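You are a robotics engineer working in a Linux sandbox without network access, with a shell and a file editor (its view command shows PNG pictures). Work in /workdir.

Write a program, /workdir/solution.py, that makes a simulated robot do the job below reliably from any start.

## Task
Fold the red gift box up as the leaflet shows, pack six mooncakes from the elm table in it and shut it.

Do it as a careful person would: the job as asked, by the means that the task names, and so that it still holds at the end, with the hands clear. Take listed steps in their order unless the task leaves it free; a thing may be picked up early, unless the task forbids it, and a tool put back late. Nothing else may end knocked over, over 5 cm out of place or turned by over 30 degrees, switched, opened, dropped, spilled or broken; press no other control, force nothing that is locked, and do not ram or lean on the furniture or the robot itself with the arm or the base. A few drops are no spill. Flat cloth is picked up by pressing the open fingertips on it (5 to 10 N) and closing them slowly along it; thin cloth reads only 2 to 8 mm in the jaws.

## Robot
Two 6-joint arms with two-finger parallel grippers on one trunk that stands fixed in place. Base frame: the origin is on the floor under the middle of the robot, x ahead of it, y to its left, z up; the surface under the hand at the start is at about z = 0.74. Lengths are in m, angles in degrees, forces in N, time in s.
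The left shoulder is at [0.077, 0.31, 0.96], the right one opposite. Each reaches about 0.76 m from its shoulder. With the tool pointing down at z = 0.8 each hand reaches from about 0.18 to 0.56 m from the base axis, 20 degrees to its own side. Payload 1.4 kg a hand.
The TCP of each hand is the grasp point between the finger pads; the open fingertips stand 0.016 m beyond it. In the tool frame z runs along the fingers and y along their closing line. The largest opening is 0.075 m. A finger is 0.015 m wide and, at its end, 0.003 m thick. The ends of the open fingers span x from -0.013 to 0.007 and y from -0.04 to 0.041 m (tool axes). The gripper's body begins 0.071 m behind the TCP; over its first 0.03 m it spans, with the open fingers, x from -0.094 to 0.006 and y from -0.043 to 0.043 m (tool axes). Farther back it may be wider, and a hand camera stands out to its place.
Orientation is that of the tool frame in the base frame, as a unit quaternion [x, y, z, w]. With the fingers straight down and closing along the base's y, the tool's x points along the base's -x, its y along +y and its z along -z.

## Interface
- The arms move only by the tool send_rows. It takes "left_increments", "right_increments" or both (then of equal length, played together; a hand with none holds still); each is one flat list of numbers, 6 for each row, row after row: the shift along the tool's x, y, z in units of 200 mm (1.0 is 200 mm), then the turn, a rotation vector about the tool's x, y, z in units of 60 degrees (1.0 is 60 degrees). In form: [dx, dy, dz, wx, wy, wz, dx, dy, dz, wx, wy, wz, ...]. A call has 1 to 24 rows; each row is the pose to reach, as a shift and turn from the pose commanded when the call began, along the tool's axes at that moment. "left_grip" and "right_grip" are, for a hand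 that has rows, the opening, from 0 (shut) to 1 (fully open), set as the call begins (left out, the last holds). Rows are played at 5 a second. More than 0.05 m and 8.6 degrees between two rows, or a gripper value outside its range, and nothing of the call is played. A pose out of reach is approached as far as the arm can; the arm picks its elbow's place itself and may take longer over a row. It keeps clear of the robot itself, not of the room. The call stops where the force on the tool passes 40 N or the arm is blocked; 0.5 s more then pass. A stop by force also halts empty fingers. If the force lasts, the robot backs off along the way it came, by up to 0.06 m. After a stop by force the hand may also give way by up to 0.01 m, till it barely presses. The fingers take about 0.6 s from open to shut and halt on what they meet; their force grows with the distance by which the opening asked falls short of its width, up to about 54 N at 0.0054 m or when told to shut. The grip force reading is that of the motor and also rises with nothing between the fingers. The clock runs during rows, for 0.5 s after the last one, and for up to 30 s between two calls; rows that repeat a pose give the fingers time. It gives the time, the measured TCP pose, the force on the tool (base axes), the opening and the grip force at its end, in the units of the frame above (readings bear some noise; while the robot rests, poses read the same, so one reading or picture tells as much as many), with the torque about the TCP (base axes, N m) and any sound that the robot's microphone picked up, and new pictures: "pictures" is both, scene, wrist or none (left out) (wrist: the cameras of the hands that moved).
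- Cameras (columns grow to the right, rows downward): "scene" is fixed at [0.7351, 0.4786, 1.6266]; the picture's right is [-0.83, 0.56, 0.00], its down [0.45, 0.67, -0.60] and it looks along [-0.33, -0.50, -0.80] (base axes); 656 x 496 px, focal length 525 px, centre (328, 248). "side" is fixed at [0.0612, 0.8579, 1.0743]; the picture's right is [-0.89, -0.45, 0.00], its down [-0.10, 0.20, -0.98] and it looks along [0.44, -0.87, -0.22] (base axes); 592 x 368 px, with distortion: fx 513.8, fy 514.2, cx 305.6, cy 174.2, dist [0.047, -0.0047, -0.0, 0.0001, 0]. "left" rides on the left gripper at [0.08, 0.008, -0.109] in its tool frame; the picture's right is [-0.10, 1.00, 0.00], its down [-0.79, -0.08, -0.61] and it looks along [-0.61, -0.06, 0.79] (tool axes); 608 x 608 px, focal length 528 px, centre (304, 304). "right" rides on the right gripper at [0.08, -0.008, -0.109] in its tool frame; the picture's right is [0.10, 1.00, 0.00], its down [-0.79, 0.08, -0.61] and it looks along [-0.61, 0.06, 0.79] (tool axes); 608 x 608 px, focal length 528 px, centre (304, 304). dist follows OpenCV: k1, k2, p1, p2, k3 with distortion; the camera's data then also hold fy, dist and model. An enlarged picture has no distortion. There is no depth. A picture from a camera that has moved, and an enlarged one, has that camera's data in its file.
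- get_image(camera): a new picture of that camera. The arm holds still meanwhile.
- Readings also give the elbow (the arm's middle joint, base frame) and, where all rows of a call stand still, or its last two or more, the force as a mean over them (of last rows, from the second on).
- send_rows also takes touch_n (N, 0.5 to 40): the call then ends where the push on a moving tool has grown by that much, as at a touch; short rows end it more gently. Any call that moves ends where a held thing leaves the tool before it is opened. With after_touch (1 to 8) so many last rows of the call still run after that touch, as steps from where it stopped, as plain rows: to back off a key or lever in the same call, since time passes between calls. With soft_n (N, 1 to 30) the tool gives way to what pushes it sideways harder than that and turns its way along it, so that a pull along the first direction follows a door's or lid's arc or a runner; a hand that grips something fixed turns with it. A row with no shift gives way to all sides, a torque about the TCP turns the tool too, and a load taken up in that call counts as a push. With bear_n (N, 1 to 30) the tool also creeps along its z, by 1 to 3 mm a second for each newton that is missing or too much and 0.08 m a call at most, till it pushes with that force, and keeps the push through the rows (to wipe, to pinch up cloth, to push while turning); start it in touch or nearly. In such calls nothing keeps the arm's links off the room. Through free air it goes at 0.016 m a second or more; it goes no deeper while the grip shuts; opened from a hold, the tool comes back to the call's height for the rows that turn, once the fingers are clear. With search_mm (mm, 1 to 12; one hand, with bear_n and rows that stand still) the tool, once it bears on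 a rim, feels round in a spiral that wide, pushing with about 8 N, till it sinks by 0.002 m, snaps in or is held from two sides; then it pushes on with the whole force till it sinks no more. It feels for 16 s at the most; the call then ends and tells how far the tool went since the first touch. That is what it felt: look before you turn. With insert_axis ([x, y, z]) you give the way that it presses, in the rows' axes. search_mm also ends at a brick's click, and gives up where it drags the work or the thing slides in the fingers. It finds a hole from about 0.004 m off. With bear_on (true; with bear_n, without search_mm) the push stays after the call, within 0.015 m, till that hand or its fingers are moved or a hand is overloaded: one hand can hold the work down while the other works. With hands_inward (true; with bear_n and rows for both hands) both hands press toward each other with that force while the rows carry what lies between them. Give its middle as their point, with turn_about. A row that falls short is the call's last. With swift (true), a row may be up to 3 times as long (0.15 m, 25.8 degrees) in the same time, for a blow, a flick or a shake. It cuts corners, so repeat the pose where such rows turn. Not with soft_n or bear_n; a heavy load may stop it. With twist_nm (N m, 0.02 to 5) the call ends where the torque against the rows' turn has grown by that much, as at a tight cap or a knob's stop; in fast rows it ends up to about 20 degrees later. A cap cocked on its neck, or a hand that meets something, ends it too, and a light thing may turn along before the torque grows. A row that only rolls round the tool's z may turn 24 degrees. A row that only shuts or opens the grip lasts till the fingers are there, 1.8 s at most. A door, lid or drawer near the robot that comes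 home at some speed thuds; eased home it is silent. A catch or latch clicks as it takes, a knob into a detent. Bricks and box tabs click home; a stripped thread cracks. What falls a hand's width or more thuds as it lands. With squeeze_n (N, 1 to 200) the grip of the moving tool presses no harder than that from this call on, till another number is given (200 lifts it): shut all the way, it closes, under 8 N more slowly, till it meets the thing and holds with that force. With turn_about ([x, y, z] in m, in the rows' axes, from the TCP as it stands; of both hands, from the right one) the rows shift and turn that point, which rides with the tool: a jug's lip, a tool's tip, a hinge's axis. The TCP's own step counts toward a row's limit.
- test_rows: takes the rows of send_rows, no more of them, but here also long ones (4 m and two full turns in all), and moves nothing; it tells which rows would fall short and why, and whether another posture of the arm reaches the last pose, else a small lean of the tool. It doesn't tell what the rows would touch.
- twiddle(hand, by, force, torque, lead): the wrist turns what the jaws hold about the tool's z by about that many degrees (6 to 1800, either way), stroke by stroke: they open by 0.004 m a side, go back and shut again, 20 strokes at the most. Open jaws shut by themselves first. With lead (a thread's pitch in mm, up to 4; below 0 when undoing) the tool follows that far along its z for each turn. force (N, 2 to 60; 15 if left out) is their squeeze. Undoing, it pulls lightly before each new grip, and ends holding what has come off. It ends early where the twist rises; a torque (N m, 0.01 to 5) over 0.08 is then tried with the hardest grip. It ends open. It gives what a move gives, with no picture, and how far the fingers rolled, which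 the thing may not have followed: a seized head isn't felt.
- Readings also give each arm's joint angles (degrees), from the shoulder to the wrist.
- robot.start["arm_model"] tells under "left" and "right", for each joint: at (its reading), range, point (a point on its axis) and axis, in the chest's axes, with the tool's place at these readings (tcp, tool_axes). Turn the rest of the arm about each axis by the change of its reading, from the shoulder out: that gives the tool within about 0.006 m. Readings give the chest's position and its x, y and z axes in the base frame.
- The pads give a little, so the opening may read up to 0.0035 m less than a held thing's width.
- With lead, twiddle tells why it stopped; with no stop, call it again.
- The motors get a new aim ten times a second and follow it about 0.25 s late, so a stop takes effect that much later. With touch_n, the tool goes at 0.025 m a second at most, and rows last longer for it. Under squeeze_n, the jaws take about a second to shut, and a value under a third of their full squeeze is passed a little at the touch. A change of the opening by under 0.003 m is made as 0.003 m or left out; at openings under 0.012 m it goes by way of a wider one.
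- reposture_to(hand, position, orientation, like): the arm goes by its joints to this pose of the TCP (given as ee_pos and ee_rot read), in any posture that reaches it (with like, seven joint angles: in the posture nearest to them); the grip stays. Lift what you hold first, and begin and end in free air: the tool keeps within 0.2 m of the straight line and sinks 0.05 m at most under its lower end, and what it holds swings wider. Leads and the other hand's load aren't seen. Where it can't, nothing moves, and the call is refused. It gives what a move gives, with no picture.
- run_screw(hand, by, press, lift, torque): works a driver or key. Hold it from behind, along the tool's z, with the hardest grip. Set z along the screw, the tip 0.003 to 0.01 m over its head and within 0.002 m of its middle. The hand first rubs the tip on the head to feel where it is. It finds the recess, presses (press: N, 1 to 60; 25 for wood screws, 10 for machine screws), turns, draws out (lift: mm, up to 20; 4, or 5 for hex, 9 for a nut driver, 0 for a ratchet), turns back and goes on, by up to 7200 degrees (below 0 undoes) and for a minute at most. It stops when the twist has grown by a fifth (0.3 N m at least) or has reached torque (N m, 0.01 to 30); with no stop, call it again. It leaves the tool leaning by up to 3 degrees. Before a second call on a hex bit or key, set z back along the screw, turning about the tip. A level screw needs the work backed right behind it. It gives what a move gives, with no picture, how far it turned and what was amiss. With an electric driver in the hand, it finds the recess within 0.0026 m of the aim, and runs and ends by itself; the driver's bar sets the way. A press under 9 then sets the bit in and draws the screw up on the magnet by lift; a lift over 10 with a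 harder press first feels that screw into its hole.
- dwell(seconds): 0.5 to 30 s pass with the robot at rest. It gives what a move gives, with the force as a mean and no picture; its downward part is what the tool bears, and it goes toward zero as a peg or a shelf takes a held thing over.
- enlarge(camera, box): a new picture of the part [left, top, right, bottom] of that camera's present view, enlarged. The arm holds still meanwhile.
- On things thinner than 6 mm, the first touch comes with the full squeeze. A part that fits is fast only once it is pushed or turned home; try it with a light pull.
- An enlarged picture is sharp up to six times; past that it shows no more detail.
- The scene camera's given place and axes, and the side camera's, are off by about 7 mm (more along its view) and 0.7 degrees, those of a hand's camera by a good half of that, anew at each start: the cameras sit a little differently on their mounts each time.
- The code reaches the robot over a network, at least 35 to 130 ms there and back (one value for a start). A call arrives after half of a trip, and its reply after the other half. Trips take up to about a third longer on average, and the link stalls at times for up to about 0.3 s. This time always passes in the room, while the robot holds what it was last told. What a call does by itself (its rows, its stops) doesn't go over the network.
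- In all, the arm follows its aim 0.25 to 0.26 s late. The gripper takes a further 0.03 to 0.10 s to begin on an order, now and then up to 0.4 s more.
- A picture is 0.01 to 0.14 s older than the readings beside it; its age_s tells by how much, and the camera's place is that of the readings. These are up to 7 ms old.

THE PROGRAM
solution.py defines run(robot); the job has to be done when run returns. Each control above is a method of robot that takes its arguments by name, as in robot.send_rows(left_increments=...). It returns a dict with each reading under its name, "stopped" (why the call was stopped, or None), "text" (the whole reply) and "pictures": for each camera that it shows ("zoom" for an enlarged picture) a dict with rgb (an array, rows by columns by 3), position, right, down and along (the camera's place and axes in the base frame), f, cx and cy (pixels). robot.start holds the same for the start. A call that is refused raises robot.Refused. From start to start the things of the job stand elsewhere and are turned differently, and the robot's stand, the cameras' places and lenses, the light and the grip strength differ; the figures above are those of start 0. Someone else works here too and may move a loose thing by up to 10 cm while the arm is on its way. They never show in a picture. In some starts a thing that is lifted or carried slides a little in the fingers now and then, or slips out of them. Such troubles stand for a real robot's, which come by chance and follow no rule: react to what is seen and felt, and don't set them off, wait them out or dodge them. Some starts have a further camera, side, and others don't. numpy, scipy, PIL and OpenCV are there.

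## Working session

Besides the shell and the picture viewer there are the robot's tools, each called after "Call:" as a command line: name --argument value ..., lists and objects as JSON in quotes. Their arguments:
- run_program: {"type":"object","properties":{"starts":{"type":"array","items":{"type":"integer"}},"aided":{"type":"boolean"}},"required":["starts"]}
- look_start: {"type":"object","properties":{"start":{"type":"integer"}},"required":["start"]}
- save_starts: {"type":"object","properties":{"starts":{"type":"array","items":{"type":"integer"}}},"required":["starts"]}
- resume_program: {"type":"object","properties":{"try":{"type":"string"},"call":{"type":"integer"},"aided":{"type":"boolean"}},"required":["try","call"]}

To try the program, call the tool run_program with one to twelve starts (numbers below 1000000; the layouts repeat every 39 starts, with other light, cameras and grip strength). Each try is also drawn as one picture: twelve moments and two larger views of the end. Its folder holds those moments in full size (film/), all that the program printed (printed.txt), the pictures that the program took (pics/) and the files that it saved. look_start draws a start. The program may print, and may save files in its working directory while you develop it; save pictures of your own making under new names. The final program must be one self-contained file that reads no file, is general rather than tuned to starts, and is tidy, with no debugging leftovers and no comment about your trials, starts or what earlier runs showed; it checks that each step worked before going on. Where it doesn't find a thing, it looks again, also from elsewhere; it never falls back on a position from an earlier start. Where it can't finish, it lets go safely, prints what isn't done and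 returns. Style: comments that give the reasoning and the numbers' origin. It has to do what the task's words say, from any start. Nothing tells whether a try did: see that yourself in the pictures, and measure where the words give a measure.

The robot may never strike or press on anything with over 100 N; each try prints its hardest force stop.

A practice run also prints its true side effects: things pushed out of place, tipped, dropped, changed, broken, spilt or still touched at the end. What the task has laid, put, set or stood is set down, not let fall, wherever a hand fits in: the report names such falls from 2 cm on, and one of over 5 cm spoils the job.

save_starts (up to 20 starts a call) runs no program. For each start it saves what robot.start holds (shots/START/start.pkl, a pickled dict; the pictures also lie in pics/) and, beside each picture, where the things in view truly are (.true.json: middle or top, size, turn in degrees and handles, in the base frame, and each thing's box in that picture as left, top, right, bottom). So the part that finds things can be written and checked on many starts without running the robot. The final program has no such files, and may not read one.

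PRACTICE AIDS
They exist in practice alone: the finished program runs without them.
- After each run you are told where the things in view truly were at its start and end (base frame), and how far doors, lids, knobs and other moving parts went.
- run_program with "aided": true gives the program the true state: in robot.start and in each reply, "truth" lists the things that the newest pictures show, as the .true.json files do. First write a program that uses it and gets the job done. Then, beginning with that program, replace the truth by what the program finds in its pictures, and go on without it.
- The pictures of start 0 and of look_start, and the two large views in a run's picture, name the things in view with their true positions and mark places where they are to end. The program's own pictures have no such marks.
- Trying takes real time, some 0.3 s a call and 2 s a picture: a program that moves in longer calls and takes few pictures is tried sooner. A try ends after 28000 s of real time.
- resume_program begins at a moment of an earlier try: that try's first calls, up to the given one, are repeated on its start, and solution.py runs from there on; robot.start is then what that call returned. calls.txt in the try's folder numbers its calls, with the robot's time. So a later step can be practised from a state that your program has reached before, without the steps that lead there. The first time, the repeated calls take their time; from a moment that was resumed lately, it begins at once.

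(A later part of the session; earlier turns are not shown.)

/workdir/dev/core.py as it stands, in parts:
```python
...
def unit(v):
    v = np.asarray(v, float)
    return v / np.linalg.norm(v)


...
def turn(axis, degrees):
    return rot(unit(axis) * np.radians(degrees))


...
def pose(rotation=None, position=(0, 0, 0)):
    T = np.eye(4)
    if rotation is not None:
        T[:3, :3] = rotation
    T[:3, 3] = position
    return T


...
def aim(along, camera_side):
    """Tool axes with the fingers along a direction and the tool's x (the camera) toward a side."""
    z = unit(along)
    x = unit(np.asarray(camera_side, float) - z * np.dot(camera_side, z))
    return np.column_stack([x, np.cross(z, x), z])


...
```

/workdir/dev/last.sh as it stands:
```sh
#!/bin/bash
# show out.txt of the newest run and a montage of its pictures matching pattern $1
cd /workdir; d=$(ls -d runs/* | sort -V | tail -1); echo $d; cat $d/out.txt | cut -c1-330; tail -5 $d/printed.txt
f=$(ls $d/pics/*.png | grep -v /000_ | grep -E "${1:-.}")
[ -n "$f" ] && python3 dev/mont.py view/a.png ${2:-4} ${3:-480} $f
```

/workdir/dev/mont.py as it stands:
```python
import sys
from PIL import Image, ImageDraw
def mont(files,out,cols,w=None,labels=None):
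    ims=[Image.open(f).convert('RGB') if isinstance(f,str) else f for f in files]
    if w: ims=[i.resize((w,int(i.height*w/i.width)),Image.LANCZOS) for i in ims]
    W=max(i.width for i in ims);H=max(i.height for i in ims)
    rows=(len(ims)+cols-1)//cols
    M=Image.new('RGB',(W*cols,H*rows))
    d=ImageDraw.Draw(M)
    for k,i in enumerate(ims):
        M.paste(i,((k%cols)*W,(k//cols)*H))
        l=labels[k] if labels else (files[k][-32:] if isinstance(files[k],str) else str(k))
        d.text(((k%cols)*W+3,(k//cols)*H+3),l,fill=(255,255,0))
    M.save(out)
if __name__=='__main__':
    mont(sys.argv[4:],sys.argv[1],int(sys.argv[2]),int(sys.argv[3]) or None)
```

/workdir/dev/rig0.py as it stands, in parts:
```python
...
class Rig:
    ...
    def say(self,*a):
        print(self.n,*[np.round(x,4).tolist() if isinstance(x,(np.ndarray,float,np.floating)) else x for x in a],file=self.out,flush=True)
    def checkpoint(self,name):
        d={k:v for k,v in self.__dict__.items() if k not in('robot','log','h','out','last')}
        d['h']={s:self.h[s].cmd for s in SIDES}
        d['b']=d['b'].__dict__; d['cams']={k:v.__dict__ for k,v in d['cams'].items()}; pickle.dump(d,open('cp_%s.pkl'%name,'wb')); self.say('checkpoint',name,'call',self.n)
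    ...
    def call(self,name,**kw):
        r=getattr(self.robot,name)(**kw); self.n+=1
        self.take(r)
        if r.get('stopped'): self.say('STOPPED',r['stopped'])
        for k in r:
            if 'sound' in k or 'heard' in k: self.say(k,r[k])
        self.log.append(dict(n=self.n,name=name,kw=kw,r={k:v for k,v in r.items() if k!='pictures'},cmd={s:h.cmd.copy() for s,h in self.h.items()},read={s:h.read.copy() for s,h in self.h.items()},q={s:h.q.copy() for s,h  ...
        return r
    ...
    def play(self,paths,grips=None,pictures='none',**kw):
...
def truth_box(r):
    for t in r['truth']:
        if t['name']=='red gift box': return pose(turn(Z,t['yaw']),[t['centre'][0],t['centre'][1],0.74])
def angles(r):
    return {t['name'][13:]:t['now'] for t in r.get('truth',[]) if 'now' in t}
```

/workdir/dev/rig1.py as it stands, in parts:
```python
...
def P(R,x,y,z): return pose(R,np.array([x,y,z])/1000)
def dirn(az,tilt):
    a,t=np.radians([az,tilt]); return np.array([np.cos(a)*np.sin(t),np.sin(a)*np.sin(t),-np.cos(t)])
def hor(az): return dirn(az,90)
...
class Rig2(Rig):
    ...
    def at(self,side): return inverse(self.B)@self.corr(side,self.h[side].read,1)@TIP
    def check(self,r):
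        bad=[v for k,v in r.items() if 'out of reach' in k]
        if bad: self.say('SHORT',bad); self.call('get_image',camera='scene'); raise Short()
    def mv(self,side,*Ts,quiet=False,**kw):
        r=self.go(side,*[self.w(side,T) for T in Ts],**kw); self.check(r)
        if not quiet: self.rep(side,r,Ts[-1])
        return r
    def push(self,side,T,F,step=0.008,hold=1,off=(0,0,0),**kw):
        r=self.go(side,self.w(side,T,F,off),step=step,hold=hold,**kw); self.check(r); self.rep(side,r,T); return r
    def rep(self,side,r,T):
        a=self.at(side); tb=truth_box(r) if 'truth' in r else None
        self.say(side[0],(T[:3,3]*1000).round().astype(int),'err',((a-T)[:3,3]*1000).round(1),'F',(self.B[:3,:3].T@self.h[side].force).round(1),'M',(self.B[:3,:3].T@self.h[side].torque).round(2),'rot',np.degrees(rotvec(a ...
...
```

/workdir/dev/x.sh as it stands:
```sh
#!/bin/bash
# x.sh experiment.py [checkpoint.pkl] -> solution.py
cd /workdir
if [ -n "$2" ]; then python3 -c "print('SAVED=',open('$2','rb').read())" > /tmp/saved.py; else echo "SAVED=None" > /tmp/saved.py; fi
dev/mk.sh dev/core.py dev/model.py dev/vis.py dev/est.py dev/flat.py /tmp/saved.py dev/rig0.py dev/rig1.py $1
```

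Call:
resume_program --try "009_start32" --call 10 --aided true

```text
start 32: the program ran to its end; ended at 47 s after 13 calls; force stops 0; side effects: cake box is still touched; picture: runs/016_start32/film.png
truly, at the start (base frame, m): red gift box middle [0.422, 0.037, 0.741], turned -179.0 degrees; mooncake middle [0.487, -0.297, 0.753], turned -10.0 degrees; red gift box inside top [0.422, 0.035, 0.743], turned -179.0 degrees; mooncake middle [0.638, -0.2, 0.753], turned 44.0 degrees; mooncake middle [0.501, 0.286, 0.753], turned -73.0 degrees; mooncake middle [0.642, 0.145, 0.753], turned 20.0 degrees; mooncake middle [0.407, -0.313, 0.753], turned -39.0 degrees; mooncake middle [0.353, 0.274, 0.753], turned -104.0 degrees; red gift box right lid wing middle [0.317, -0.152, 0.741], turned to 0.0 degrees (shut 90.0, open 0.0); red gift box right back ear middle [0.306, -0.059, 0.741], turned to 0.0 degrees (shut 90.0, open 0.0); red gift box lid middle [0.425, -0.147, 0.741], turned to 0.0 degrees (shut 90.0, open 0.0); red gift box back wall middle [0.423, -0.058, 0.741], turned to -0.0 degrees (shut 90.0, open 0.0); red gift box right side middle [0.305, 0.035, 0.741], turned to 0.0 degrees (shut 90.0, open 0.0); red gift box lid flap middle [0.426, -0.233, 0.741], turned to 0.0 degrees (shut 90.0, open 0.0); green lead middle [0.393, 0.445, 0.742]; wide green plug middle [0.372, 0.559, 0.744], turned -107.0 degrees
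truly, at the end (base frame, m): red gift box middle [0.421, 0.037, 0.741], turned -179.0 degrees; mooncake middle [0.487, -0.297, 0.753], turned -10.0 degrees; red gift box inside top [0.421, 0.035, 0.743], turned -179.0 degrees; mooncake middle [0.638, -0.2, 0.753], turned 44.0 degrees; mooncake middle [0.501, 0.286, 0.753], turned -73.0 degrees; mooncake middle [0.642, 0.145, 0.753], turned 20.0 degrees; mooncake middle [0.407, -0.313, 0.753], turned -39.0 degrees; mooncake middle [0.353, 0.274, 0.753], turned -104.0 degrees; red gift box right side middle [0.304, 0.035, 0.742], turned to 0.0 degrees (shut 90.0, open 0.0); red gift box right front ear middle [0.302, 0.131, 0.742], turned to 0.0 degrees (shut 90.0, open 0.0); red gift box front wall middle [0.419, 0.132, 0.742], turned to 0.0 degrees (shut 90.0, open 0.0); red gift box right back ear middle [0.306, -0.059, 0.742], turned to 0.0 degrees (shut 90.0, open 0.0); red gift box wall top middle [0.419, 0.156, 0.742], turned to 0.0 degrees (shut 90.0, open 0.0); red gift box inner wall middle [0.418, 0.179, 0.742], turned to -0.0 degrees (shut 90.0, open 0.0); red gift box back wall middle [0.422, -0.058, 0.741], turned to 0.0 degrees (shut 90.0, open 0.0); red gift box right lid wing middle [0.317, -0.152, 0.742], turned to 0.0 degrees (shut 90.0, open 0.0)
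truly, parts that move: red gift box right lid wing turns from 90 (shut) to 0 (open) degrees: 0 at the start, 0 to 0 on the way, 0 at the end; red gift box right back ear turns from 90 (shut) to 0 (open) degrees: 0 at the start, 0 to 0 on the way, 0 at the end; red gift box lid turns from 90 (shut) to 0 (open) degrees: 0 at the start, 0 to 0 on the way, 0 at the end; red gift box back wall turns from 90 (shut) to 0 (open) degrees: -0 at the start, -0 to -0 on the way, 0 at the end; red gift box right side turns from 90 (shut) to 0 (open) degrees: 0 at the start, 0 to 10.7 on the way, 0 at the end; red gift box lid flap turns from 90 (shut) to 0 (open) degrees: 0 at the start, 0 to 0 on the way, 0 at the end; red gift box right front ear turns from 90 (shut) to 0 (open) degrees: 0 at the start, 0 to 0 on the way, 0 at the end; red gift box front wall turns from 90 (shut) to 0 (open) degrees: -0 at the start, -0 to -0 on the way, 0 at the end
```

```bash
cd /workdir && dev/last.sh . 3 500
```

```text
runs/016_start32
11 l [112, -15, 31] err [-1.0, -2.4, 2.8] F [0.0, 1.1, 0.7] M [-0.01, 0.02, 0.02] rot [-0.0, 0.2, 0.3] w 61.0 0.2  box [0, 1] 0 0
12 l [112, -15, 7] err [-2.0, -1.2, 2.2] F [0.7, -1.0, 0.6] M [-0.03, 0.0, 0.01] rot [-0.0, 0.3, 0.1] w 61.0 0.0  box [0, 1] 0 0
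13 l [112, -15, 1] err [0.3, -1.9, 4.3] F [0.8, -2.0, 9.0] M [-0.03, -0.18, -0.04] rot [-0.1, 0.0, 0.0] w 60.9 0.2  box [0, 1] 0 0
14 l [112, -15, 1] err [1.8, -2.2, 3.5] F [-2.3, -0.4, 18.0] M [-0.1, -0.39, -0.05] rot [-0.1, -0.3, 0.1] w 60.8 0.1  box [0, 1] 0 0
14 checkpoint a call 14
15 l [110, -15, 1] err [3.6, -2.9, 3.1] F [2.3, -1.6, 19.1] M [-0.03, 0.25, 0.05] rot [-0.4, -0.5, 0.1] w 56.6 8.8  box [1, 1] 0 0
16 l [110, -15, 3] err [3.3, -3.7, 2.5] F [3.1, -0.9, 17.4] M [-0.07, 0.56, 0.02] rot [-0.6, -0.0, 0.2] w 56.6 8.4 {'right side': 3} box [1, 1] 0 0
17 l [110, -15, 4] err [3.3, -3.4, 2.3] F [3.1, -2.0, 16.9] M [-0.06, 0.59, -0.09] rot [-0.8, 0.0, 0.2] w 56.4 7.6 {'right side': 7} box [1, 1] 0 0
18 l [109, -15, 6] err [2.8, -3.7, 2.3] F [2.8, -0.3, 16.7] M [-0.06, 0.67, 0.06] rot [-0.6, 0.5, 0.2] w 56.1 6.6 {'right side': 11} box [1, 1] 0 0
19 l [109, -15, 7] err [1.1, -3.1, 2.2] F [0.8, -1.0, 17.8] M [-0.06, 0.47, -0.01] rot [-0.8, 0.2, 0.2] w 51.7 0.2  box [1, 1] 0 0
20 l [108, -15, 10] err [0.8, -3.0, 2.2] F [0.1, -0.9, 15.2] M [-0.05, 0.38, 0.03] rot [-0.5, 0.2, 0.4] w 51.7 0.0  box [1, 1] 0 0
21 l [107, -15, 12] err [0.9, -3.3, 2.2] F [0.7, -0.2, 14.5] M [-0.07, 0.28, 0.03] rot [-0.2, 0.3, 0.5] w 51.7 0.0  box [1, 1] 0 0
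22 l [106, -15, 14] err [0.5, -2.7, 2.1] F [-0.6, -0.7, 15.4] M [-0.09, 0.31, 0.02] rot [-0.6, -0.3, 0.5] w 51.7 0.1  box [1, 1] 0 0
23 l [105, -15, 16] err [1.4, -2.0, 2.0] F [1.0, -0.5, 14.9] M [-0.11, 0.3, 0.03] rot [-0.8, -0.3, 0.6] w 51.5 0.1  box [1, 1] 0 0
23 checkpoint b call 23
```

```bash
cd /workdir && cat > dev/e9.py <<'E'
def work(g):
    R0=aim(unit([0,0.36,-1]),hor(270)); sgn=np.sign(R0[0,1])
    XA=72; d=96.4-XA
    def F(al,w,z=0):
        R=turn(-Y,al)@R0
        return P(R,XA,-15,4.5+z)@pose(None,[0,sgn*w/2000,0])
    A=lambda w:np.array([0,-sgn*w/2000,0])
    g.mv('left',F(-2.4,72,100),F(-2.4,72,30),grip=72/75)
    g.mv('left',F(-2.4,72,4))
    g.push('left',F(-2.4,72),(0,0,-5))
    g.push('left',F(-2.4,72),(0,0,-22),off=A(25))
    g.checkpoint('a')
    g.push('left',F(-2.4,65.5),(-3,0,-22),off=A(25),grip=50/75,squeeze_n=16,hold=3)
    for al in (2,6,10,14,18,22,26,30):
        th=np.radians(al+2.4)
        w=d*np.cos(th)+np.sqrt(41**2-(d*np.sin(th))**2)
        g.push('left',F(al,w),(-3,0,-22),off=A(w),hold=0,grip=(w-14)/75,pictures='both' if al in(14,30) else 'none')
    g.checkpoint('b')
    g.push('left',F(15,72,3),(0,0,0),grip=1,hold=3)
    g.mv('left',F(0,75,60),hold=3,pictures='both')
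E
dev/x.sh dev/e9.py runs/009_start32/cp_cal.pkl
```

```text
(no output)
```

Call:
resume_program --try "009_start32" --call 10 --aided true

```text
start 32: the program ran to its end; ended at 54 s after 15 calls; force stops 0; side effects: none; picture: runs/017_start32/film.png
truly, at the start (base frame, m): red gift box middle [0.422, 0.037, 0.741], turned -179.0 degrees; mooncake middle [0.487, -0.297, 0.753], turned -10.0 degrees; red gift box inside top [0.422, 0.035, 0.743], turned -179.0 degrees; mooncake middle [0.638, -0.2, 0.753], turned 44.0 degrees; mooncake middle [0.501, 0.286, 0.753], turned -73.0 degrees; mooncake middle [0.642, 0.145, 0.753], turned 20.0 degrees; mooncake middle [0.407, -0.313, 0.753], turned -39.0 degrees; mooncake middle [0.353, 0.274, 0.753], turned -104.0 degrees; red gift box right lid wing middle [0.317, -0.152, 0.741], turned to 0.0 degrees (shut 90.0, open 0.0); red gift box right back ear middle [0.306, -0.059, 0.741], turned to 0.0 degrees (shut 90.0, open 0.0); red gift box lid middle [0.425, -0.147, 0.741], turned to 0.0 degrees (shut 90.0, open 0.0); red gift box back wall middle [0.423, -0.058, 0.741], turned to -0.0 degrees (shut 90.0, open 0.0); red gift box right side middle [0.305, 0.035, 0.741], turned to 0.0 degrees (shut 90.0, open 0.0); red gift box lid flap middle [0.426, -0.233, 0.741], turned to 0.0 degrees (shut 90.0, open 0.0); green lead middle [0.393, 0.445, 0.742]; wide green plug middle [0.372, 0.559, 0.744], turned -107.0 degrees
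truly, at the end (base frame, m): red gift box middle [0.419, 0.037, 0.742], turned -179.0 degrees; mooncake middle [0.487, -0.297, 0.753], turned -10.0 degrees; red gift box inside top [0.419, 0.035, 0.743], turned -179.0 degrees; mooncake middle [0.638, -0.2, 0.753], turned 44.0 degrees; mooncake middle [0.501, 0.286, 0.753], turned -73.0 degrees; mooncake middle [0.642, 0.145, 0.753], turned 20.0 degrees; mooncake middle [0.407, -0.313, 0.753], turned -39.0 degrees; mooncake middle [0.353, 0.274, 0.753], turned -104.0 degrees; red gift box right side middle [0.302, 0.035, 0.742], turned to 1.8 degrees (shut 90.0, open 0.0); red gift box right front ear middle [0.3, 0.131, 0.742], turned to 0.0 degrees (shut 90.0, open 0.0); red gift box right back ear middle [0.304, -0.059, 0.742], turned to 0.0 degrees (shut 90.0, open 0.0); red gift box front wall middle [0.417, 0.132, 0.742], turned to 0.0 degrees (shut 90.0, open 0.0); red gift box wall top middle [0.417, 0.156, 0.742], turned to -0.0 degrees (shut 90.0, open 0.0); red gift box inner wall middle [0.416, 0.179, 0.742], turned to -0.0 degrees (shut 90.0, open 0.0); red gift box back wall middle [0.421, -0.058, 0.742], turned to 0.0 degrees (shut 90.0, open 0.0); red gift box right lid wing middle [0.315, -0.152, 0.742], turned to 0.0 degrees (shut 90.0, open 0.0)
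truly, parts that move: red gift box right lid wing turns from 90 (shut) to 0 (open) degrees: 0 at the start, 0 to 0 on the way, 0 at the end; red gift box right back ear turns from 90 (shut) to 0 (open) degrees: 0 at the start, 0 to 0 on the way, 0 at the end; red gift box lid turns from 90 (shut) to 0 (open) degrees: 0 at the start, 0 to 0 on the way, 0 at the end; red gift box back wall turns from 90 (shut) to 0 (open) degrees: -0 at the start, -0 to -0 on the way, 0 at the end; red gift box right side turns from 90 (shut) to 0 (open) degrees: 0 at the start, 0 to 13.1 on the way, 1.8 at the end; red gift box lid flap turns from 90 (shut) to 0 (open) degrees: 0 at the start, 0 to 0 on the way, 0 at the end; red gift box right front ear turns from 90 (shut) to 0 (open) degrees: 0 at the start, 0 to 0 on the way, 0 at the end; red gift box front wall turns from 90 (shut) to 0 (open) degrees: -0 at the start, -0 to -0 on the way, 0 at the end
```

```bash
cd /workdir && dev/last.sh . 3 500
```

```text
runs/017_start32
11 l [108, -15, 33] err [-1.1, -1.7, 3.3] F [0.4, 0.8, 1.3] M [-0.02, 0.02, 0.01] rot [0.4, 0.3, 0.3] w 72.0 0.2  box [0, 1] 0 0
12 l [108, -15, 7] err [-1.5, -2.0, 1.5] F [-0.2, 0.4, 0.1] M [-0.02, 0.01, 0.03] rot [0.1, 0.2, 0.3] w 72.0 0.0  box [0, 1] 0 0
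13 l [108, -15, 3] err [1.0, -1.8, 2.5] F [1.1, -1.8, 8.5] M [-0.01, -0.08, -0.02] rot [-0.3, -0.2, -0.1] w 72.0 0.2  box [0, 1] 0 0
14 l [108, -15, 3] err [5.3, -4.2, -0.0] F [-1.4, 0.5, 23.5] M [-0.09, -0.57, -0.13] rot [-0.3, -0.7, -0.1] w 71.8 0.0  box [0, 1] 0 0
14 checkpoint a call 14
15 l [105, -15, 3] err [4.0, -4.3, 0.6] F [5.5, -1.0, 24.2] M [-0.08, 0.6, 0.02] rot [-0.8, -0.6, 0.2] w 65.5 16.5  box [2, 1] 0 0
16 l [105, -15, 6] err [4.4, -4.0, 0.2] F [4.8, 0.2, 23.3] M [-0.07, 0.82, 0.04] rot [-0.9, -0.4, 0.1] w 65.2 15.5 {'right side': 7} box [2, 1] 0 0
17 l [104, -15, 8] err [3.9, -4.3, 0.1] F [4.2, -0.1, 21.4] M [-0.12, 0.81, 0.07] rot [-0.9, -0.2, 0.0] w 65.0 12.8 {'right side': 13} box [2, 1] 0 0
18 l [104, -15, 10] err [0.9, -4.4, -0.4] F [2.9, 0.1, 20.5] M [-0.01, 0.55, -0.04] rot [-0.8, -0.1, 0.4] w 58.8 0.0 {'right side': 2} box [2, 1] 0 0
19 l [103, -15, 12] err [-3.0, -4.1, -2.1] F [1.7, 0.5, 20.9] M [-0.08, 0.46, -0.01] rot [-0.7, 0.5, 0.5] w 48.4 0.0 {'right side': 2} box [3, 1] 0 0
20 l [102, -15, 14] err [-3.0, -4.3, -2.4] F [0.4, 0.3, 19.6] M [-0.09, 0.37, 0.02] rot [-0.6, 0.4, 0.9] w 48.4 0.1 {'right side': 2} box [3, 1] 0 0
21 l [101, -15, 16] err [-2.6, -3.9, -3.0] F [1.0, -0.7, 19.4] M [-0.06, 0.39, 0.04] rot [-0.7, 0.8, 1.0] w 48.3 0.0 {'right side': 2} box [3, 1] 0 0
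22 l [99, -15, 18] err [-1.3, -3.0, -3.2] F [0.5, -0.5, 19.2] M [-0.04, 0.33, -0.0] rot [-0.6, 0.2, 0.6] w 48.2 0.0 {'right side': 2} box [3, 1] 0 0
23 l [98, -15, 19] err [-2.2, -3.3, -4.3] F [0.1, -1.4, 17.8] M [-0.02, 0.33, -0.03] rot [-0.6, 0.4, 0.7] w 44.5 0.2 {'right side': 2} box [3, 1] 0 0
23 checkpoint b call 23
24 l [107, -15, 17] err [5.1, -1.5, 1.1] F [-0.5, -0.5, 1.3] M [-0.01, 0.05, -0.03] rot [0.1, -1.4, 0.5] w 74.3 0.1 {'right side': 2} box [3, 1] 0 0
25 l [109, -15, 64] err [0.4, -1.0, -0.1] F [-0.2, 0.7, -0.2] M [0.01, -0.01, 0.0] rot [0.0, -0.1, 0.2] w 74.5 0.0 {'right side': 2} box [3, 1] 0 0
```

```bash
cd /workdir && cat > dev/e9.py <<'E'
def work(g):
    R0=aim(unit([0,0.36,-1]),hor(270)); sgn=np.sign(R0[0,1])
    XA=72; d=96.4-XA
    def F(al,w,z=0):
        R=turn(-Y,al)@R0
        return P(R,XA,-15,4.5+z)@pose(None,[0,sgn*w/2000,0])
    A=lambda w:np.array([0,-sgn*w/2000,0])
    def W(al):
        th=np.radians(al+2.4); return d*np.cos(th)+np.sqrt(41**2-(d*np.sin(th))**2)
    for trial,(sq,top) in enumerate(((14,24),(8,24),(20,24))):
        g.push('left',F(-2.4,65.5),(-2,0,-20),off=-A(10),grip=45/75,squeeze_n=sq,hold=3)
        r=g.play({'left':[g.w('left',F(al,W(al)),(-2,0,-20),A(W(al))) for al in np.linspace(-2.4,top,5)[1:]]},pictures='both')
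        g.rep('left',r,F(top,W(top)))
        g.push('left',F(15,72,3),(0,0,0),grip=1,hold=3)
        r=g.mv('left',F(0,75,40),hold=3)
        if angles(r)['right side']>6: break
        g.B=truth_box(r)
        g.mv('left',F(-2.4,72,4),grip=72/75)
        g.push('left',F(-2.4,72),(0,0,-5))
        g.push('left',F(-2.4,72),(0,0,-20),off=A(25))
E
dev/x.sh dev/e9.py runs/017_start32/cp_a.pkl
```

```text
(no output)
```

Call:
resume_program --try "017_start32" --call 14 --aided true

```text
start 32: the program ran to its end; ended at 76 s after 21 calls; force stops 0; side effects: cake box is still touched; picture: runs/018_start32/film.png
truly, at the start (base frame, m): red gift box middle [0.422, 0.037, 0.741], turned -179.0 degrees; mooncake middle [0.487, -0.297, 0.753], turned -10.0 degrees; red gift box inside top [0.422, 0.035, 0.743], turned -179.0 degrees; mooncake middle [0.638, -0.2, 0.753], turned 44.0 degrees; mooncake middle [0.501, 0.286, 0.753], turned -73.0 degrees; mooncake middle [0.642, 0.145, 0.753], turned 20.0 degrees; mooncake middle [0.407, -0.313, 0.753], turned -39.0 degrees; mooncake middle [0.353, 0.274, 0.753], turned -104.0 degrees; red gift box right lid wing middle [0.317, -0.152, 0.741], turned to 0.0 degrees (shut 90.0, open 0.0); red gift box right back ear middle [0.306, -0.059, 0.741], turned to 0.0 degrees (shut 90.0, open 0.0); red gift box lid middle [0.425, -0.147, 0.741], turned to 0.0 degrees (shut 90.0, open 0.0); red gift box back wall middle [0.423, -0.058, 0.741], turned to -0.0 degrees (shut 90.0, open 0.0); red gift box right side middle [0.305, 0.035, 0.741], turned to 0.0 degrees (shut 90.0, open 0.0); red gift box lid flap middle [0.426, -0.233, 0.741], turned to 0.0 degrees (shut 90.0, open 0.0); green lead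 middle [0.393, 0.445, 0.742]; wide green plug middle [0.372, 0.559, 0.744], turned -107.0 degrees
truly, at the end (base frame, m): red gift box middle [0.415, 0.037, 0.741], turned -178.0 degrees; mooncake middle [0.487, -0.297, 0.753], turned -10.0 degrees; red gift box inside top [0.415, 0.036, 0.743], turned -178.0 degrees; mooncake middle [0.638, -0.2, 0.753], turned 44.0 degrees; mooncake middle [0.501, 0.286, 0.753], turned -73.0 degrees; mooncake middle [0.642, 0.145, 0.753], turned 20.0 degrees; mooncake middle [0.407, -0.313, 0.753], turned -39.0 degrees; mooncake middle [0.353, 0.274, 0.753], turned -104.0 degrees; red gift box right side middle [0.298, 0.034, 0.742], turned to 2.3 degrees (shut 90.0, open 0.0); red gift box right front ear middle [0.295, 0.131, 0.742], turned to 0.0 degrees (shut 90.0, open 0.0); red gift box right back ear middle [0.301, -0.06, 0.742], turned to 0.0 degrees (shut 90.0, open 0.0); red gift box front wall middle [0.412, 0.132, 0.742], turned to 0.0 degrees (shut 90.0, open 0.0); red gift box wall top middle [0.412, 0.156, 0.742], turned to -0.0 degrees (shut 90.0, open 0.0); red gift box back wall middle [0.417, -0.057, 0.741], turned to -0.0 degrees (shut 90.0, open 0.0); red gift box inner wall middle [0.411, 0.179, 0.742], turned to -0.0 degrees (shut 90.0, open 0.0); red gift box right lid wing middle [0.313, -0.152, 0.742], turned to 0.0 degrees (shut 90.0, open 0.0)
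truly, parts that move: red gift box right lid wing turns from 90 (shut) to 0 (open) degrees: 0 at the start, 0 to 0 on the way, 0 at the end; red gift box right back ear turns from 90 (shut) to 0 (open) degrees: 0 at the start, 0 to 0 on the way, 0 at the end; red gift box lid turns from 90 (shut) to 0 (open) degrees: 0 at the start, 0 to 0 on the way, 0 at the end; red gift box back wall turns from 90 (shut) to 0 (open) degrees: -0 at the start, -0 to -0 on the way, -0 at the end; red gift box right side turns from 90 (shut) to 0 (open) degrees: 0 at the start, 0 to 2.3 on the way, 2.3 at the end; red gift box lid flap turns from 90 (shut) to 0 (open) degrees: 0 at the start, 0 to 0 on the way, 0 at the end; red gift box right front ear turns from 90 (shut) to 0 (open) degrees: 0 at the start, 0 to 0 on the way, 0 at the end; red gift box front wall turns from 90 (shut) to 0 (open) degrees: -0 at the start, -0 to -0 on the way, 0 at the end
```

```bash
cd /workdir && dev/last.sh . 3 500
```

```text
runs/018_start32
15 l [105, -15, 3] err [3.8, -4.3, 0.9] F [5.8, -1.4, 22.4] M [0.02, 0.64, 0.09] rot [-0.8, -0.6, 0.2] w 65.7 8.9  box [2, 1] 0 0
16 l [100, -15, 17] err [-1.6, -4.1, -2.1] F [0.4, -1.0, 18.8] M [-0.08, 0.39, 0.04] rot [-0.2, -0.3, 0.9] w 51.4 0.1  box [2, 1] 0 0
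17 l [107, -15, 17] err [5.3, -1.5, 1.5] F [-1.0, -0.2, 1.1] M [0.01, 0.04, 0.03] rot [-0.1, -1.5, 0.2] w 74.9 0.1  box [3, 1] 0 0
18 l [109, -15, 44] err [-1.1, 0.8, -0.1] F [-1.5, 0.6, -0.3] M [-0.01, 0.0, -0.02] rot [-0.2, -0.2, -0.0] w 74.9 0.0  box [3, 1] 0 0
19 l [108, -15, 7] err [-1.2, 0.2, 0.7] F [-1.5, 0.5, -0.3] M [0.02, -0.0, -0.02] rot [0.2, 0.2, 0.1] w 72.0 0.0  box [0, 0] 0 0
20 l [108, -15, 3] err [-0.0, -1.3, 2.6] F [0.2, -1.4, 7.6] M [-0.05, -0.11, -0.03] rot [-0.0, -0.2, 0.1] w 72.0 0.0  box [0, 0] 0 0
21 l [108, -15, 3] err [2.9, -2.7, 0.6] F [-0.8, 0.5, 21.4] M [-0.13, -0.22, -0.01] rot [-0.0, -0.7, 0.0] w 71.8 0.1  box [0, 0] 0 0
22 l [105, -15, 3] err [3.2, -3.3, 0.9] F [3.5, -0.9, 22.5] M [-0.07, 0.01, 0.01] rot [-0.2, -0.3, 0.3] w 65.7 8.8  box [1, 0] 0 0
23 l [100, -15, 17] err [-3.7, -3.3, -3.1] F [-0.8, 0.4, 17.5] M [-0.11, 0.26, 0.02] rot [-0.3, 0.1, 0.9] w 45.8 0.0  box [2, 0] 0 0
24 l [107, -15, 17] err [4.9, -1.5, 1.3] F [0.1, 0.0, 1.6] M [0.02, 0.02, 0.02] rot [0.3, -1.4, 0.2] w 74.8 0.0  box [2, 0] 0 0
25 l [109, -15, 44] err [-0.1, -1.3, -0.8] F [-1.5, 1.2, -0.4] M [0.02, -0.0, 0.03] rot [-0.1, -0.3, 0.0] w 74.8 0.1  box [2, 0] 0 0
26 l [108, -15, 7] err [0.5, -1.2, 2.2] F [-1.4, 1.5, -1.6] M [0.02, -0.02, -0.06] rot [0.5, 0.1, -0.0] w 70.8 0.1  box [0, 0] 0 0
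27 l [108, -15, 3] err [2.3, -3.9, 2.7] F [0.7, -0.1, 8.4] M [-0.04, -0.13, -0.07] rot [-0.2, -0.2, 0.0] w 70.7 0.1  box [0, 0] 0 0
28 l [108, -15, 3] err [3.4, -5.0, 1.0] F [0.3, -1.0, 22.9] M [-0.11, -0.19, -0.02] rot [-0.9, -0.8, 0.2] w 70.6 0.1  box [0, 0] 0 0
29 l [105, -15, 3] err [4.4, -5.8, 0.9] F [5.4, -1.0, 22.8] M [-0.07, 0.59, 0.07] rot [-1.3, -0.4, 0.2] w 63.4 16.6  box [1, -1] 0 0
30 l [100, -15, 17] err [0.2, -5.4, -2.1] F [-0.7, -0.1, 14.8] M [-0.06, 0.3, -0.02] rot [-1.2, -0.2, 0.7] w 49.0 0.0 {'right side': 2} box [2, -1] 1 0
31 l [107, -15, 17] err [7.2, -2.4, 2.0] F [-0.6, -0.0, 0.7] M [0.01, -0.02, 0.01] rot [-0.7, -2.0, 0.6] w 74.9 0.0 {'right side': 2} box [2, 0] 1 0
32 l [109, -15, 44] err [0.5, 0.5, -0.2] F [-1.3, 1.2, -0.4] M [-0.01, -0.04, 0.01] rot [0.0, -0.7, 0.0] w 75.0 0.1 {'right side': 2} box [2, 0] 1 0
33 l [108, -15, 7] err [-0.3, 2.8, 2.7] F [0.1, -0.1, 0.7] M [-0.05, -0.03, 0.03] rot [0.4, 0.2, 0.1] w 72.0 0.0 {'right side': 2} box [0, 0] 0 0
34 l [108, -15, 3] err [1.7, -0.6, 2.6] F [-0.8, 0.2, 8.1] M [-0.06, -0.15, -0.01] rot [-0.2, -0.2, 0.0] w 72.0 0.0 {'right side': 2} box [0, 0] 0 0
35 l [108, -15, 3] err [4.0, -2.0, 1.1] F [-0.5, -0.8, 22.0] M [-0.2, -0.21, -0.07] rot [-0.3, -0.8, -0.1] w 72.0 0.0 {'right side': 2} box [0, 0] 0 0
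```

```bash
cd /workdir && cat > dev/e10.py <<'E'
def lift(g,tilt,lean,f,top,rows,follow=0.5):
    R0=aim(unit([-np.tan(np.radians(lean)),np.tan(np.radians(tilt)),-1]),hor(270)); sgn=np.sign(R0[0,1])
    off=np.array([0,sgn*0.0375,0])
    def F(x,z,a=0): return P(turn(-Y,a)@R0,x,-20,z)@pose(None,-off)
    g.mv('left',F(146,60),F(146,7),grip=1,quiet=True)
    g.push('left',F(145,1),(0,0,-3),off=off)
    z0=(g.at('left')@pose(None,off))[2,3]*1000
    g.push('left',F(137.5,z0),(-3,0,-3),off=off)
    g.push('left',F(137.5,z0),(-f,0,-3),off=off,hold=0)
    path=[]
    for a in np.linspace(0,top,rows+1)[1:]:
        r=np.radians(a); t=3.5; ff=f*max(0.3,1-a/50)
        path.append(g.w('left',F(96.4+41*np.cos(r),z0+41*np.sin(r),a*follow),(-ff*np.cos(r)-t*np.sin(r),0,-ff*np.sin(r)+t*np.cos(r)),off))
    r=g.play({'left':path},pictures='wrist'); g.check(r); g.rep('left',r,F(96.4+41*np.cos(np.radians(a)),z0+41*np.sin(np.radians(a)),a*follow))
    r=g.mv('left',F(150,45),hold=1,pictures='wrist')
    return angles(r).get('right side',0)
def work(g):
    RH=aim(dirn(245,35),hor(65))
    H=lambda z:P(RH,-15,25,z)
    g.mv('right',H(60),grip=0.0,quiet=True); g.mv('right',H(10),quiet=True); g.push('right',H(5),(0,0,-4)); g.push('right',H(5),(2,0,-17))
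    g.checkpoint('a')
    for cfg in ((0,2,10,32,4),(0,-3,10,32,4),(0,2,16,32,4),(-8,2,10,32,3)):
        s=lift(g,*cfg); g.say('RESULT',cfg,s)
        if s>6: break
    g.checkpoint('b')
E
dev/x.sh dev/e10.py runs/009_start32/cp_cal.pkl
```

```text
(no output)
```

Call:
resume_program --try "009_start32" --call 10 --aided true

```text
start 32: the program ran to its end; ended at 44 s after 6 calls; force stops 0; side effects: cake box is still touched; picture: runs/019_start32/film.png
truly, at the start (base frame, m): red gift box middle [0.422, 0.037, 0.741], turned -179.0 degrees; mooncake middle [0.487, -0.297, 0.753], turned -10.0 degrees; red gift box inside top [0.422, 0.035, 0.743], turned -179.0 degrees; mooncake middle [0.638, -0.2, 0.753], turned 44.0 degrees; mooncake middle [0.501, 0.286, 0.753], turned -73.0 degrees; mooncake middle [0.642, 0.145, 0.753], turned 20.0 degrees; mooncake middle [0.407, -0.313, 0.753], turned -39.0 degrees; mooncake middle [0.353, 0.274, 0.753], turned -104.0 degrees; red gift box right lid wing middle [0.317, -0.152, 0.741], turned to 0.0 degrees (shut 90.0, open 0.0); red gift box right back ear middle [0.306, -0.059, 0.741], turned to 0.0 degrees (shut 90.0, open 0.0); red gift box lid middle [0.425, -0.147, 0.741], turned to 0.0 degrees (shut 90.0, open 0.0); red gift box back wall middle [0.423, -0.058, 0.741], turned to -0.0 degrees (shut 90.0, open 0.0); red gift box right side middle [0.305, 0.035, 0.741], turned to 0.0 degrees (shut 90.0, open 0.0); red gift box lid flap middle [0.426, -0.233, 0.741], turned to 0.0 degrees (shut 90.0, open 0.0); green lead middle [0.393, 0.445, 0.742]; wide green plug middle [0.372, 0.559, 0.744], turned -107.0 degrees
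truly, at the end (base frame, m): red gift box middle [0.422, 0.037, 0.741], turned -179.0 degrees; mooncake middle [0.487, -0.297, 0.753], turned -10.0 degrees; red gift box inside top [0.422, 0.035, 0.743], turned -179.0 degrees; mooncake middle [0.638, -0.2, 0.753], turned 44.0 degrees; mooncake middle [0.501, 0.286, 0.753], turned -73.0 degrees; mooncake middle [0.642, 0.145, 0.753], turned 20.0 degrees; mooncake middle [0.407, -0.313, 0.753], turned -39.0 degrees; mooncake middle [0.353, 0.274, 0.753], turned -104.0 degrees; red gift box back wall middle [0.423, -0.058, 0.741], turned to 0.0 degrees (shut 90.0, open 0.0); red gift box right front ear middle [0.304, 0.132, 0.742], turned to -0.0 degrees (shut 90.0, open 0.0); red gift box right side middle [0.305, 0.035, 0.741], turned to 0.0 degrees (shut 90.0, open 0.0); red gift box left side middle [0.539, 0.039, 0.741], turned to 0.0 degrees (shut 90.0, open 0.0); red gift box left back ear middle [0.54, -0.055, 0.741], turned to 0.0 degrees (shut 90.0, open 0.0); red gift box front wall middle [0.421, 0.132, 0.742], turned to -0.0 degrees (shut 90.0, open 0.0); red gift box right back ear middle [0.307, -0.059, 0.741], turned to 0.0 degrees (shut 90.0, open 0.0); red gift box lid middle [0.425, -0.147, 0.741], turned to -0.0 degrees (shut 90.0, open 0.0)
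truly, parts that move: red gift box right lid wing turns from 90 (shut) to 0 (open) degrees: 0 at the start, 0 to 0 on the way, 0 at the end; red gift box right back ear turns from 90 (shut) to 0 (open) degrees: 0 at the start, 0 to 0 on the way, 0 at the end; red gift box lid turns from 90 (shut) to 0 (open) degrees: 0 at the start, 0 to 0 on the way, -0 at the end; red gift box back wall turns from 90 (shut) to 0 (open) degrees: -0 at the start, -0 to -0 on the way, 0 at the end; red gift box right side turns from 90 (shut) to 0 (open) degrees: 0 at the start, 0 to 0 on the way, 0 at the end; red gift box lid flap turns from 90 (shut) to 0 (open) degrees: 0 at the start, 0 to 0 on the way, 0 at the end; red gift box right front ear turns from 90 (shut) to 0 (open) degrees: 0 at the start, 0 to 0 on the way, -0 at the end; red gift box left side turns from 90 (shut) to 0 (open) degrees: 0 at the start, 0 to 0 on the way, 0 at the end
```

```bash
cd /workdir && dev/last.sh . 4 400
```

```text
runs/019_start32
13 r [-15, 25, 5] err [0.7, -0.1, 3.2] F [1.0, 0.4, 6.5] M [0.01, -0.0, 0.04] rot [0.1, -0.1, 0.0] w 0.0 46.0  box [0, 1] 0 0
14 r [-15, 25, 5] err [4.8, -0.2, 0.1] F [2.3, 3.0, 22.1] M [-0.02, 0.05, -0.02] rot [-0.8, -0.5, 0.4] w 0.0 45.4  box [0, 1] 0 0
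14 checkpoint a call 14
15 SHORT ['row 17 (row 17: the arm would meet the other arm; short by 0.01 m and 3.0 degrees)']
```

```bash
cd /workdir && sed -i 's/x,-20,z/x,-45,z/; s/RH=aim(dirn(245,35),hor(65))/RH=aim(dirn(255,38),hor(75))/; s/P(RH,-15,25,z)/P(RH,-35,40,z)/' dev/e10.py && dev/x.sh dev/e10.py runs/009_start32/cp_cal.pkl
```

```text
(no output)
```

Call:
resume_program --try "009_start32" --call 10 --aided true

```text
start 32: the program ran to its end; ended at 48 s after 9 calls; force stops 0; side effects: cake box is still touched; cake box right side is still touched; picture: runs/020_start32/film.png
truly, at the start (base frame, m): red gift box middle [0.422, 0.037, 0.741], turned -179.0 degrees; mooncake middle [0.487, -0.297, 0.753], turned -10.0 degrees; red gift box inside top [0.422, 0.035, 0.743], turned -179.0 degrees; mooncake middle [0.638, -0.2, 0.753], turned 44.0 degrees; mooncake middle [0.501, 0.286, 0.753], turned -73.0 degrees; mooncake middle [0.642, 0.145, 0.753], turned 20.0 degrees; mooncake middle [0.407, -0.313, 0.753], turned -39.0 degrees; mooncake middle [0.353, 0.274, 0.753], turned -104.0 degrees; red gift box right lid wing middle [0.317, -0.152, 0.741], turned to 0.0 degrees (shut 90.0, open 0.0); red gift box right back ear middle [0.306, -0.059, 0.741], turned to 0.0 degrees (shut 90.0, open 0.0); red gift box lid middle [0.425, -0.147, 0.741], turned to 0.0 degrees (shut 90.0, open 0.0); red gift box back wall middle [0.423, -0.058, 0.741], turned to -0.0 degrees (shut 90.0, open 0.0); red gift box right side middle [0.305, 0.035, 0.741], turned to 0.0 degrees (shut 90.0, open 0.0); red gift box lid flap middle [0.426, -0.233, 0.741], turned to 0.0 degrees (shut 90.0, open 0.0); green lead middle [0.393, 0.445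, 0.742]; wide green plug middle [0.372, 0.559, 0.744], turned -107.0 degrees
truly, at the end (base frame, m): red gift box middle [0.422, 0.037, 0.741], turned -179.0 degrees; mooncake middle [0.487, -0.297, 0.753], turned -10.0 degrees; red gift box inside top [0.422, 0.036, 0.743], turned -179.0 degrees; mooncake middle [0.638, -0.2, 0.753], turned 44.0 degrees; mooncake middle [0.501, 0.286, 0.753], turned -73.0 degrees; mooncake middle [0.642, 0.145, 0.753], turned 20.0 degrees; mooncake middle [0.407, -0.313, 0.753], turned -39.0 degrees; mooncake middle [0.353, 0.274, 0.753], turned -104.0 degrees; red gift box right side middle [0.305, 0.036, 0.742], turned to 0.4 degrees (shut 90.0, open 0.0); red gift box right front ear middle [0.304, 0.132, 0.742], turned to -0.0 degrees (shut 90.0, open 0.0); red gift box back wall middle [0.423, -0.058, 0.741], turned to 0.0 degrees (shut 90.0, open 0.0); red gift box left back ear middle [0.54, -0.055, 0.742], turned to 0.0 degrees (shut 90.0, open 0.0); red gift box left side middle [0.539, 0.039, 0.741], turned to 0.0 degrees (shut 90.0, open 0.0); red gift box front wall middle [0.421, 0.132, 0.742], turned to 0.0 degrees (shut 90.0, open 0.0); red gift box wall top middle [0.421, 0.156, 0.742], turned to -0.0 degrees (shut 90.0, open 0.0); red gift box lid middle [0.425, -0.147, 0.742], turned to -0.0 degrees (shut 90.0, open 0.0)
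truly, parts that move: red gift box right lid wing turns from 90 (shut) to 0 (open) degrees: 0 at the start, 0 to 0 on the way, 0 at the end; red gift box right back ear turns from 90 (shut) to 0 (open) degrees: 0 at the start, 0 to 0 on the way, 0 at the end; red gift box lid turns from 90 (shut) to 0 (open) degrees: 0 at the start, 0 to 0 on the way, -0 at the end; red gift box back wall turns from 90 (shut) to 0 (open) degrees: -0 at the start, -0 to -0 on the way, 0 at the end; red gift box right side turns from 90 (shut) to 0 (open) degrees: 0 at the start, 0 to 0.4 on the way, 0.4 at the end; red gift box lid flap turns from 90 (shut) to 0 (open) degrees: 0 at the start, 0 to 0 on the way, 0 at the end; red gift box right front ear turns from 90 (shut) to 0 (open) degrees: 0 at the start, 0 to 0 on the way, -0 at the end; red gift box left back ear turns from 90 (shut) to 0 (open) degrees: 0 at the start, 0 to 0 on the way, 0 at the end
```

```bash
cd /workdir && dev/last.sh . 4 400
```

```text
runs/020_start32
13 r [-35, 40, 5] err [1.4, -0.3, 2.9] F [0.2, 0.4, 7.1] M [0.02, -0.01, 0.06] rot [-0.2, -0.2, -0.0] w 0.0 46.0  box [0, 1] 0 0
14 r [-35, 40, 5] err [5.3, 0.1, -0.4] F [1.7, 2.9, 20.5] M [-0.04, 0.05, -0.0] rot [-0.8, -0.8, 0.3] w 0.0 45.4  box [0, 1] 0 0
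14 checkpoint a call 14
16 l [108, -45, 2] err [2.2, 0.4, 1.2] F [0.1, -0.8, 4.0] M [-0.01, -0.05, 0.03] rot [0.1, -0.1, 0.2] w 75.0 0.0  box [0, 1] 0 0
17 l [100, -45, 4] err [-0.1, 0.1, 0.3] F [0.9, 2.0, 1.3] M [-0.03, -0.09, 0.02] rot [-0.1, 0.2, 0.2] w 75.0 0.0  box [0, 1] 0 0
18 SHORT ['row 3 (row 3: the arm would meet the other arm; short by 0.005 m and 1.0 degrees)']
```

```bash
cd /workdir && cat > dev/e11.py <<'E'
def work(g):
    RH=aim(dirn(255,38),hor(75))
    H=lambda z:P(RH,0,25,z)
    g.mv('right',H(60),grip=0.0,quiet=True); g.mv('right',H(10),quiet=True); g.push('right',H(5),(0,0,-4)); g.push('right',H(5),(0,-2,-15))
    R0=aim(dirn(90,2),hor(0)); sgn=np.sign(R0[1,1]); off=np.array([0,-sgn*0.0375,0])
    def F(y,z,a=0): return P(turn(-X,a)@R0,0,y,z)@pose(None,-off)
    g.mv('left',F(-170,80),F(-170,7),grip=1,quiet=True)
    g.push('left',F(-169,0),(0,0,-3),off=off)
    z0=(g.at('left')@pose(None,off))[2,3]*1000
    g.push('left',F(-162,z0),(0,3,-3),off=off)
    g.checkpoint('a')
    f=10
    g.push('left',F(-162,z0),(0,f,-3),off=off,hold=0)
    path=[]
    for a in np.linspace(0,45,7)[1:]:
        r=np.radians(a); t=2.3; ff=f*max(0.3,1-a/60)
        T=F(-74-88*np.cos(r),z0+88*np.sin(r),a*0.5)
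        path.append(g.w('left',T,(0,ff*np.cos(r)-t*np.sin(r),-ff*np.sin(r)+t*np.cos(r)),off))
    r=g.play({'left':path},pictures='both'); g.check(r); g.rep('left',r,T)
    r=g.mv('left',F(-175,70),hold=1,pictures='both')
    g.checkpoint('b')
    r=g.mv('left',F(-175,70),hold=20)
E
dev/x.sh dev/e11.py runs/009_start32/cp_cal.pkl
```

```text
(no output)
```

Call:
resume_program --try "009_start32" --call 10 --aided true

```text
start 32: the program ran to its end; ended at 54 s after 11 calls; force stops 0; side effects: cake box is still touched; picture: runs/021_start32/film.png
truly, at the start (base frame, m): red gift box middle [0.422, 0.037, 0.741], turned -179.0 degrees; mooncake middle [0.487, -0.297, 0.753], turned -10.0 degrees; red gift box inside top [0.422, 0.035, 0.743], turned -179.0 degrees; mooncake middle [0.638, -0.2, 0.753], turned 44.0 degrees; mooncake middle [0.501, 0.286, 0.753], turned -73.0 degrees; mooncake middle [0.642, 0.145, 0.753], turned 20.0 degrees; mooncake middle [0.407, -0.313, 0.753], turned -39.0 degrees; mooncake middle [0.353, 0.274, 0.753], turned -104.0 degrees; red gift box right lid wing middle [0.317, -0.152, 0.741], turned to 0.0 degrees (shut 90.0, open 0.0); red gift box right back ear middle [0.306, -0.059, 0.741], turned to 0.0 degrees (shut 90.0, open 0.0); red gift box lid middle [0.425, -0.147, 0.741], turned to 0.0 degrees (shut 90.0, open 0.0); red gift box back wall middle [0.423, -0.058, 0.741], turned to -0.0 degrees (shut 90.0, open 0.0); red gift box right side middle [0.305, 0.035, 0.741], turned to 0.0 degrees (shut 90.0, open 0.0); red gift box lid flap middle [0.426, -0.233, 0.741], turned to 0.0 degrees (shut 90.0, open 0.0); green lead middle [0.393, 0.445, 0.742]; wide green plug middle [0.372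, 0.559, 0.744], turned -107.0 degrees
truly, at the end (base frame, m): red gift box middle [0.422, 0.037, 0.741], turned -179.0 degrees; mooncake middle [0.487, -0.297, 0.753], turned -10.0 degrees; red gift box inside top [0.422, 0.036, 0.743], turned -179.0 degrees; mooncake middle [0.638, -0.2, 0.753], turned 44.0 degrees; mooncake middle [0.501, 0.286, 0.753], turned -73.0 degrees; mooncake middle [0.642, 0.145, 0.753], turned 20.0 degrees; mooncake middle [0.407, -0.313, 0.753], turned -39.0 degrees; mooncake middle [0.353, 0.274, 0.753], turned -104.0 degrees; red gift box back wall middle [0.424, -0.057, 0.741], turned to 0.0 degrees (shut 90.0, open 0.0); red gift box inner wall middle [0.42, 0.179, 0.742], turned to 0.6 degrees (shut 90.0, open 0.0); red gift box wall top middle [0.42, 0.156, 0.742], turned to 0.3 degrees (shut 90.0, open 0.0); red gift box front wall middle [0.421, 0.132, 0.742], turned to 0.1 degrees (shut 90.0, open 0.0); red gift box right side middle [0.305, 0.035, 0.741], turned to 0.0 degrees (shut 90.0, open 0.0); red gift box left side middle [0.539, 0.039, 0.741], turned to 0.0 degrees (shut 90.0, open 0.0); red gift box right back ear middle [0.307, -0.059, 0.742], turned to 0.0 degrees (shut 90.0, open 0.0); red gift box left back ear middle [0.54, -0.055, 0.742], turned to 0.0 degrees (shut 90.0, open 0.0)
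truly, parts that move: red gift box right lid wing turns from 90 (shut) to 0 (open) degrees: 0 at the start, 0 to 0 on the way, 0 at the end; red gift box right back ear turns from 90 (shut) to 0 (open) degrees: 0 at the start, 0 to 0 on the way, 0 at the end; red gift box lid turns from 90 (shut) to 0 (open) degrees: 0 at the start, 0 to 0 on the way, -0 at the end; red gift box back wall turns from 90 (shut) to 0 (open) degrees: -0 at the start, -0 to -0 on the way, 0 at the end; red gift box right side turns from 90 (shut) to 0 (open) degrees: 0 at the start, 0 to 0 on the way, 0 at the end; red gift box lid flap turns from 90 (shut) to 0 (open) degrees: 0 at the start, 0 to 0 on the way, 0 at the end; red gift box right front ear turns from 90 (shut) to 0 (open) degrees: 0 at the start, 0 to 0 on the way, -0 at the end; red gift box left side turns from 90 (shut) to 0 (open) degrees: 0 at the start, 0 to 0 on the way, 0 at the end
```

```bash
cd /workdir && dev/last.sh . 4 400
```

```text
runs/021_start32
13 r [0, 25, 5] err [1.6, -0.2, 3.3] F [1.0, 0.7, 5.7] M [-0.01, 0.0, 0.05] rot [-0.2, -0.1, -0.0] w 0.0 46.0  box [0, 1] 0 0
14 r [0, 25, 5] err [3.5, -0.1, 1.4] F [2.7, 4.1, 18.5] M [0.01, 0.03, -0.01] rot [-0.2, -0.7, 0.2] w 0.0 45.4  box [0, 1] 0 0
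16 l [0, -132, 1] err [0.8, -2.1, 0.1] F [-1.2, -0.4, 3.3] M [0.11, -0.02, 0.01] rot [0.1, 0.0, 0.2] w 74.9 0.1  box [0, 1] 0 0
17 l [0, -125, 1] err [1.8, 2.2, 0.1] F [1.3, -2.6, 1.9] M [0.02, -0.0, 0.01] rot [0.4, 0.0, -0.3] w 75.0 0.0  box [0, 1] 0 0
17 checkpoint a call 17
18 l [0, -125, 1] err [1.7, 4.1, 0.3] F [2.2, -9.3, 2.5] M [-0.02, 0.04, 0.06] rot [0.5, -0.2, -0.4] w 75.0 0.4  box [0, 1] 0 0
19 l [0, -101, 49] err [1.2, 3.5, 0.3] F [1.3, -0.9, -0.2] M [0.02, 0.01, -0.02] rot [1.0, 0.3, -0.2] w 75.0 0.0 {'inner wall': 1} box [0, 1] 0 0
20 l [0, -138, 71] err [0.1, -0.0, -2.2] F [-0.4, 1.6, -0.2] M [0.06, 0.01, 0.01] rot [-0.4, 0.0, -0.2] w 75.0 0.1 {'inner wall': 1} box [0, 1] 0 0
20 checkpoint b call 20
21 l [0, -138, 71] err [0.2, -0.0, -2.2] F [-0.9, 0.4, -0.2] M [-0.01, 0.01, 0.02] rot [-0.4, 0.0, -0.2] w 75.0 0.0 {'inner wall': 1} box [0, 1] 0 0
```

```bash
cd /workdir && cat > dev/e11.py <<'E'
def work(g):
    R0=aim(dirn(90,2),hor(0)); sgn=np.sign(R0[1,1]); off=np.array([0,-sgn*0.0375,0])
    def F(y,z,a=0): return P(turn(-X,a)@R0,0,y,z)@pose(None,-off)
    z0=(g.at('left')@pose(None,off))[2,3]*1000
    def z(): g.call('enlarge',camera='left',box=[390,170,490,270])
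    f=10
    z()
    g.push('left',F(-162,z0),(0,f,-3),off=off,hold=0); z()
    for a in (2,5,8,11,14,17,20,24,28):
        r=np.radians(a); t=min(2.3,a/5); ff=f
        T=F(-74-88*np.cos(r),z0+88*np.sin(r),a*0.5)
        g.push('left',T,(0,ff*np.cos(r)-t*np.sin(r),-ff*np.sin(r)+t*np.cos(r)),off=off,hold=0); z()
E
dev/x.sh dev/e11.py runs/021_start32/cp_a.pkl
```

```text
(no output)
```

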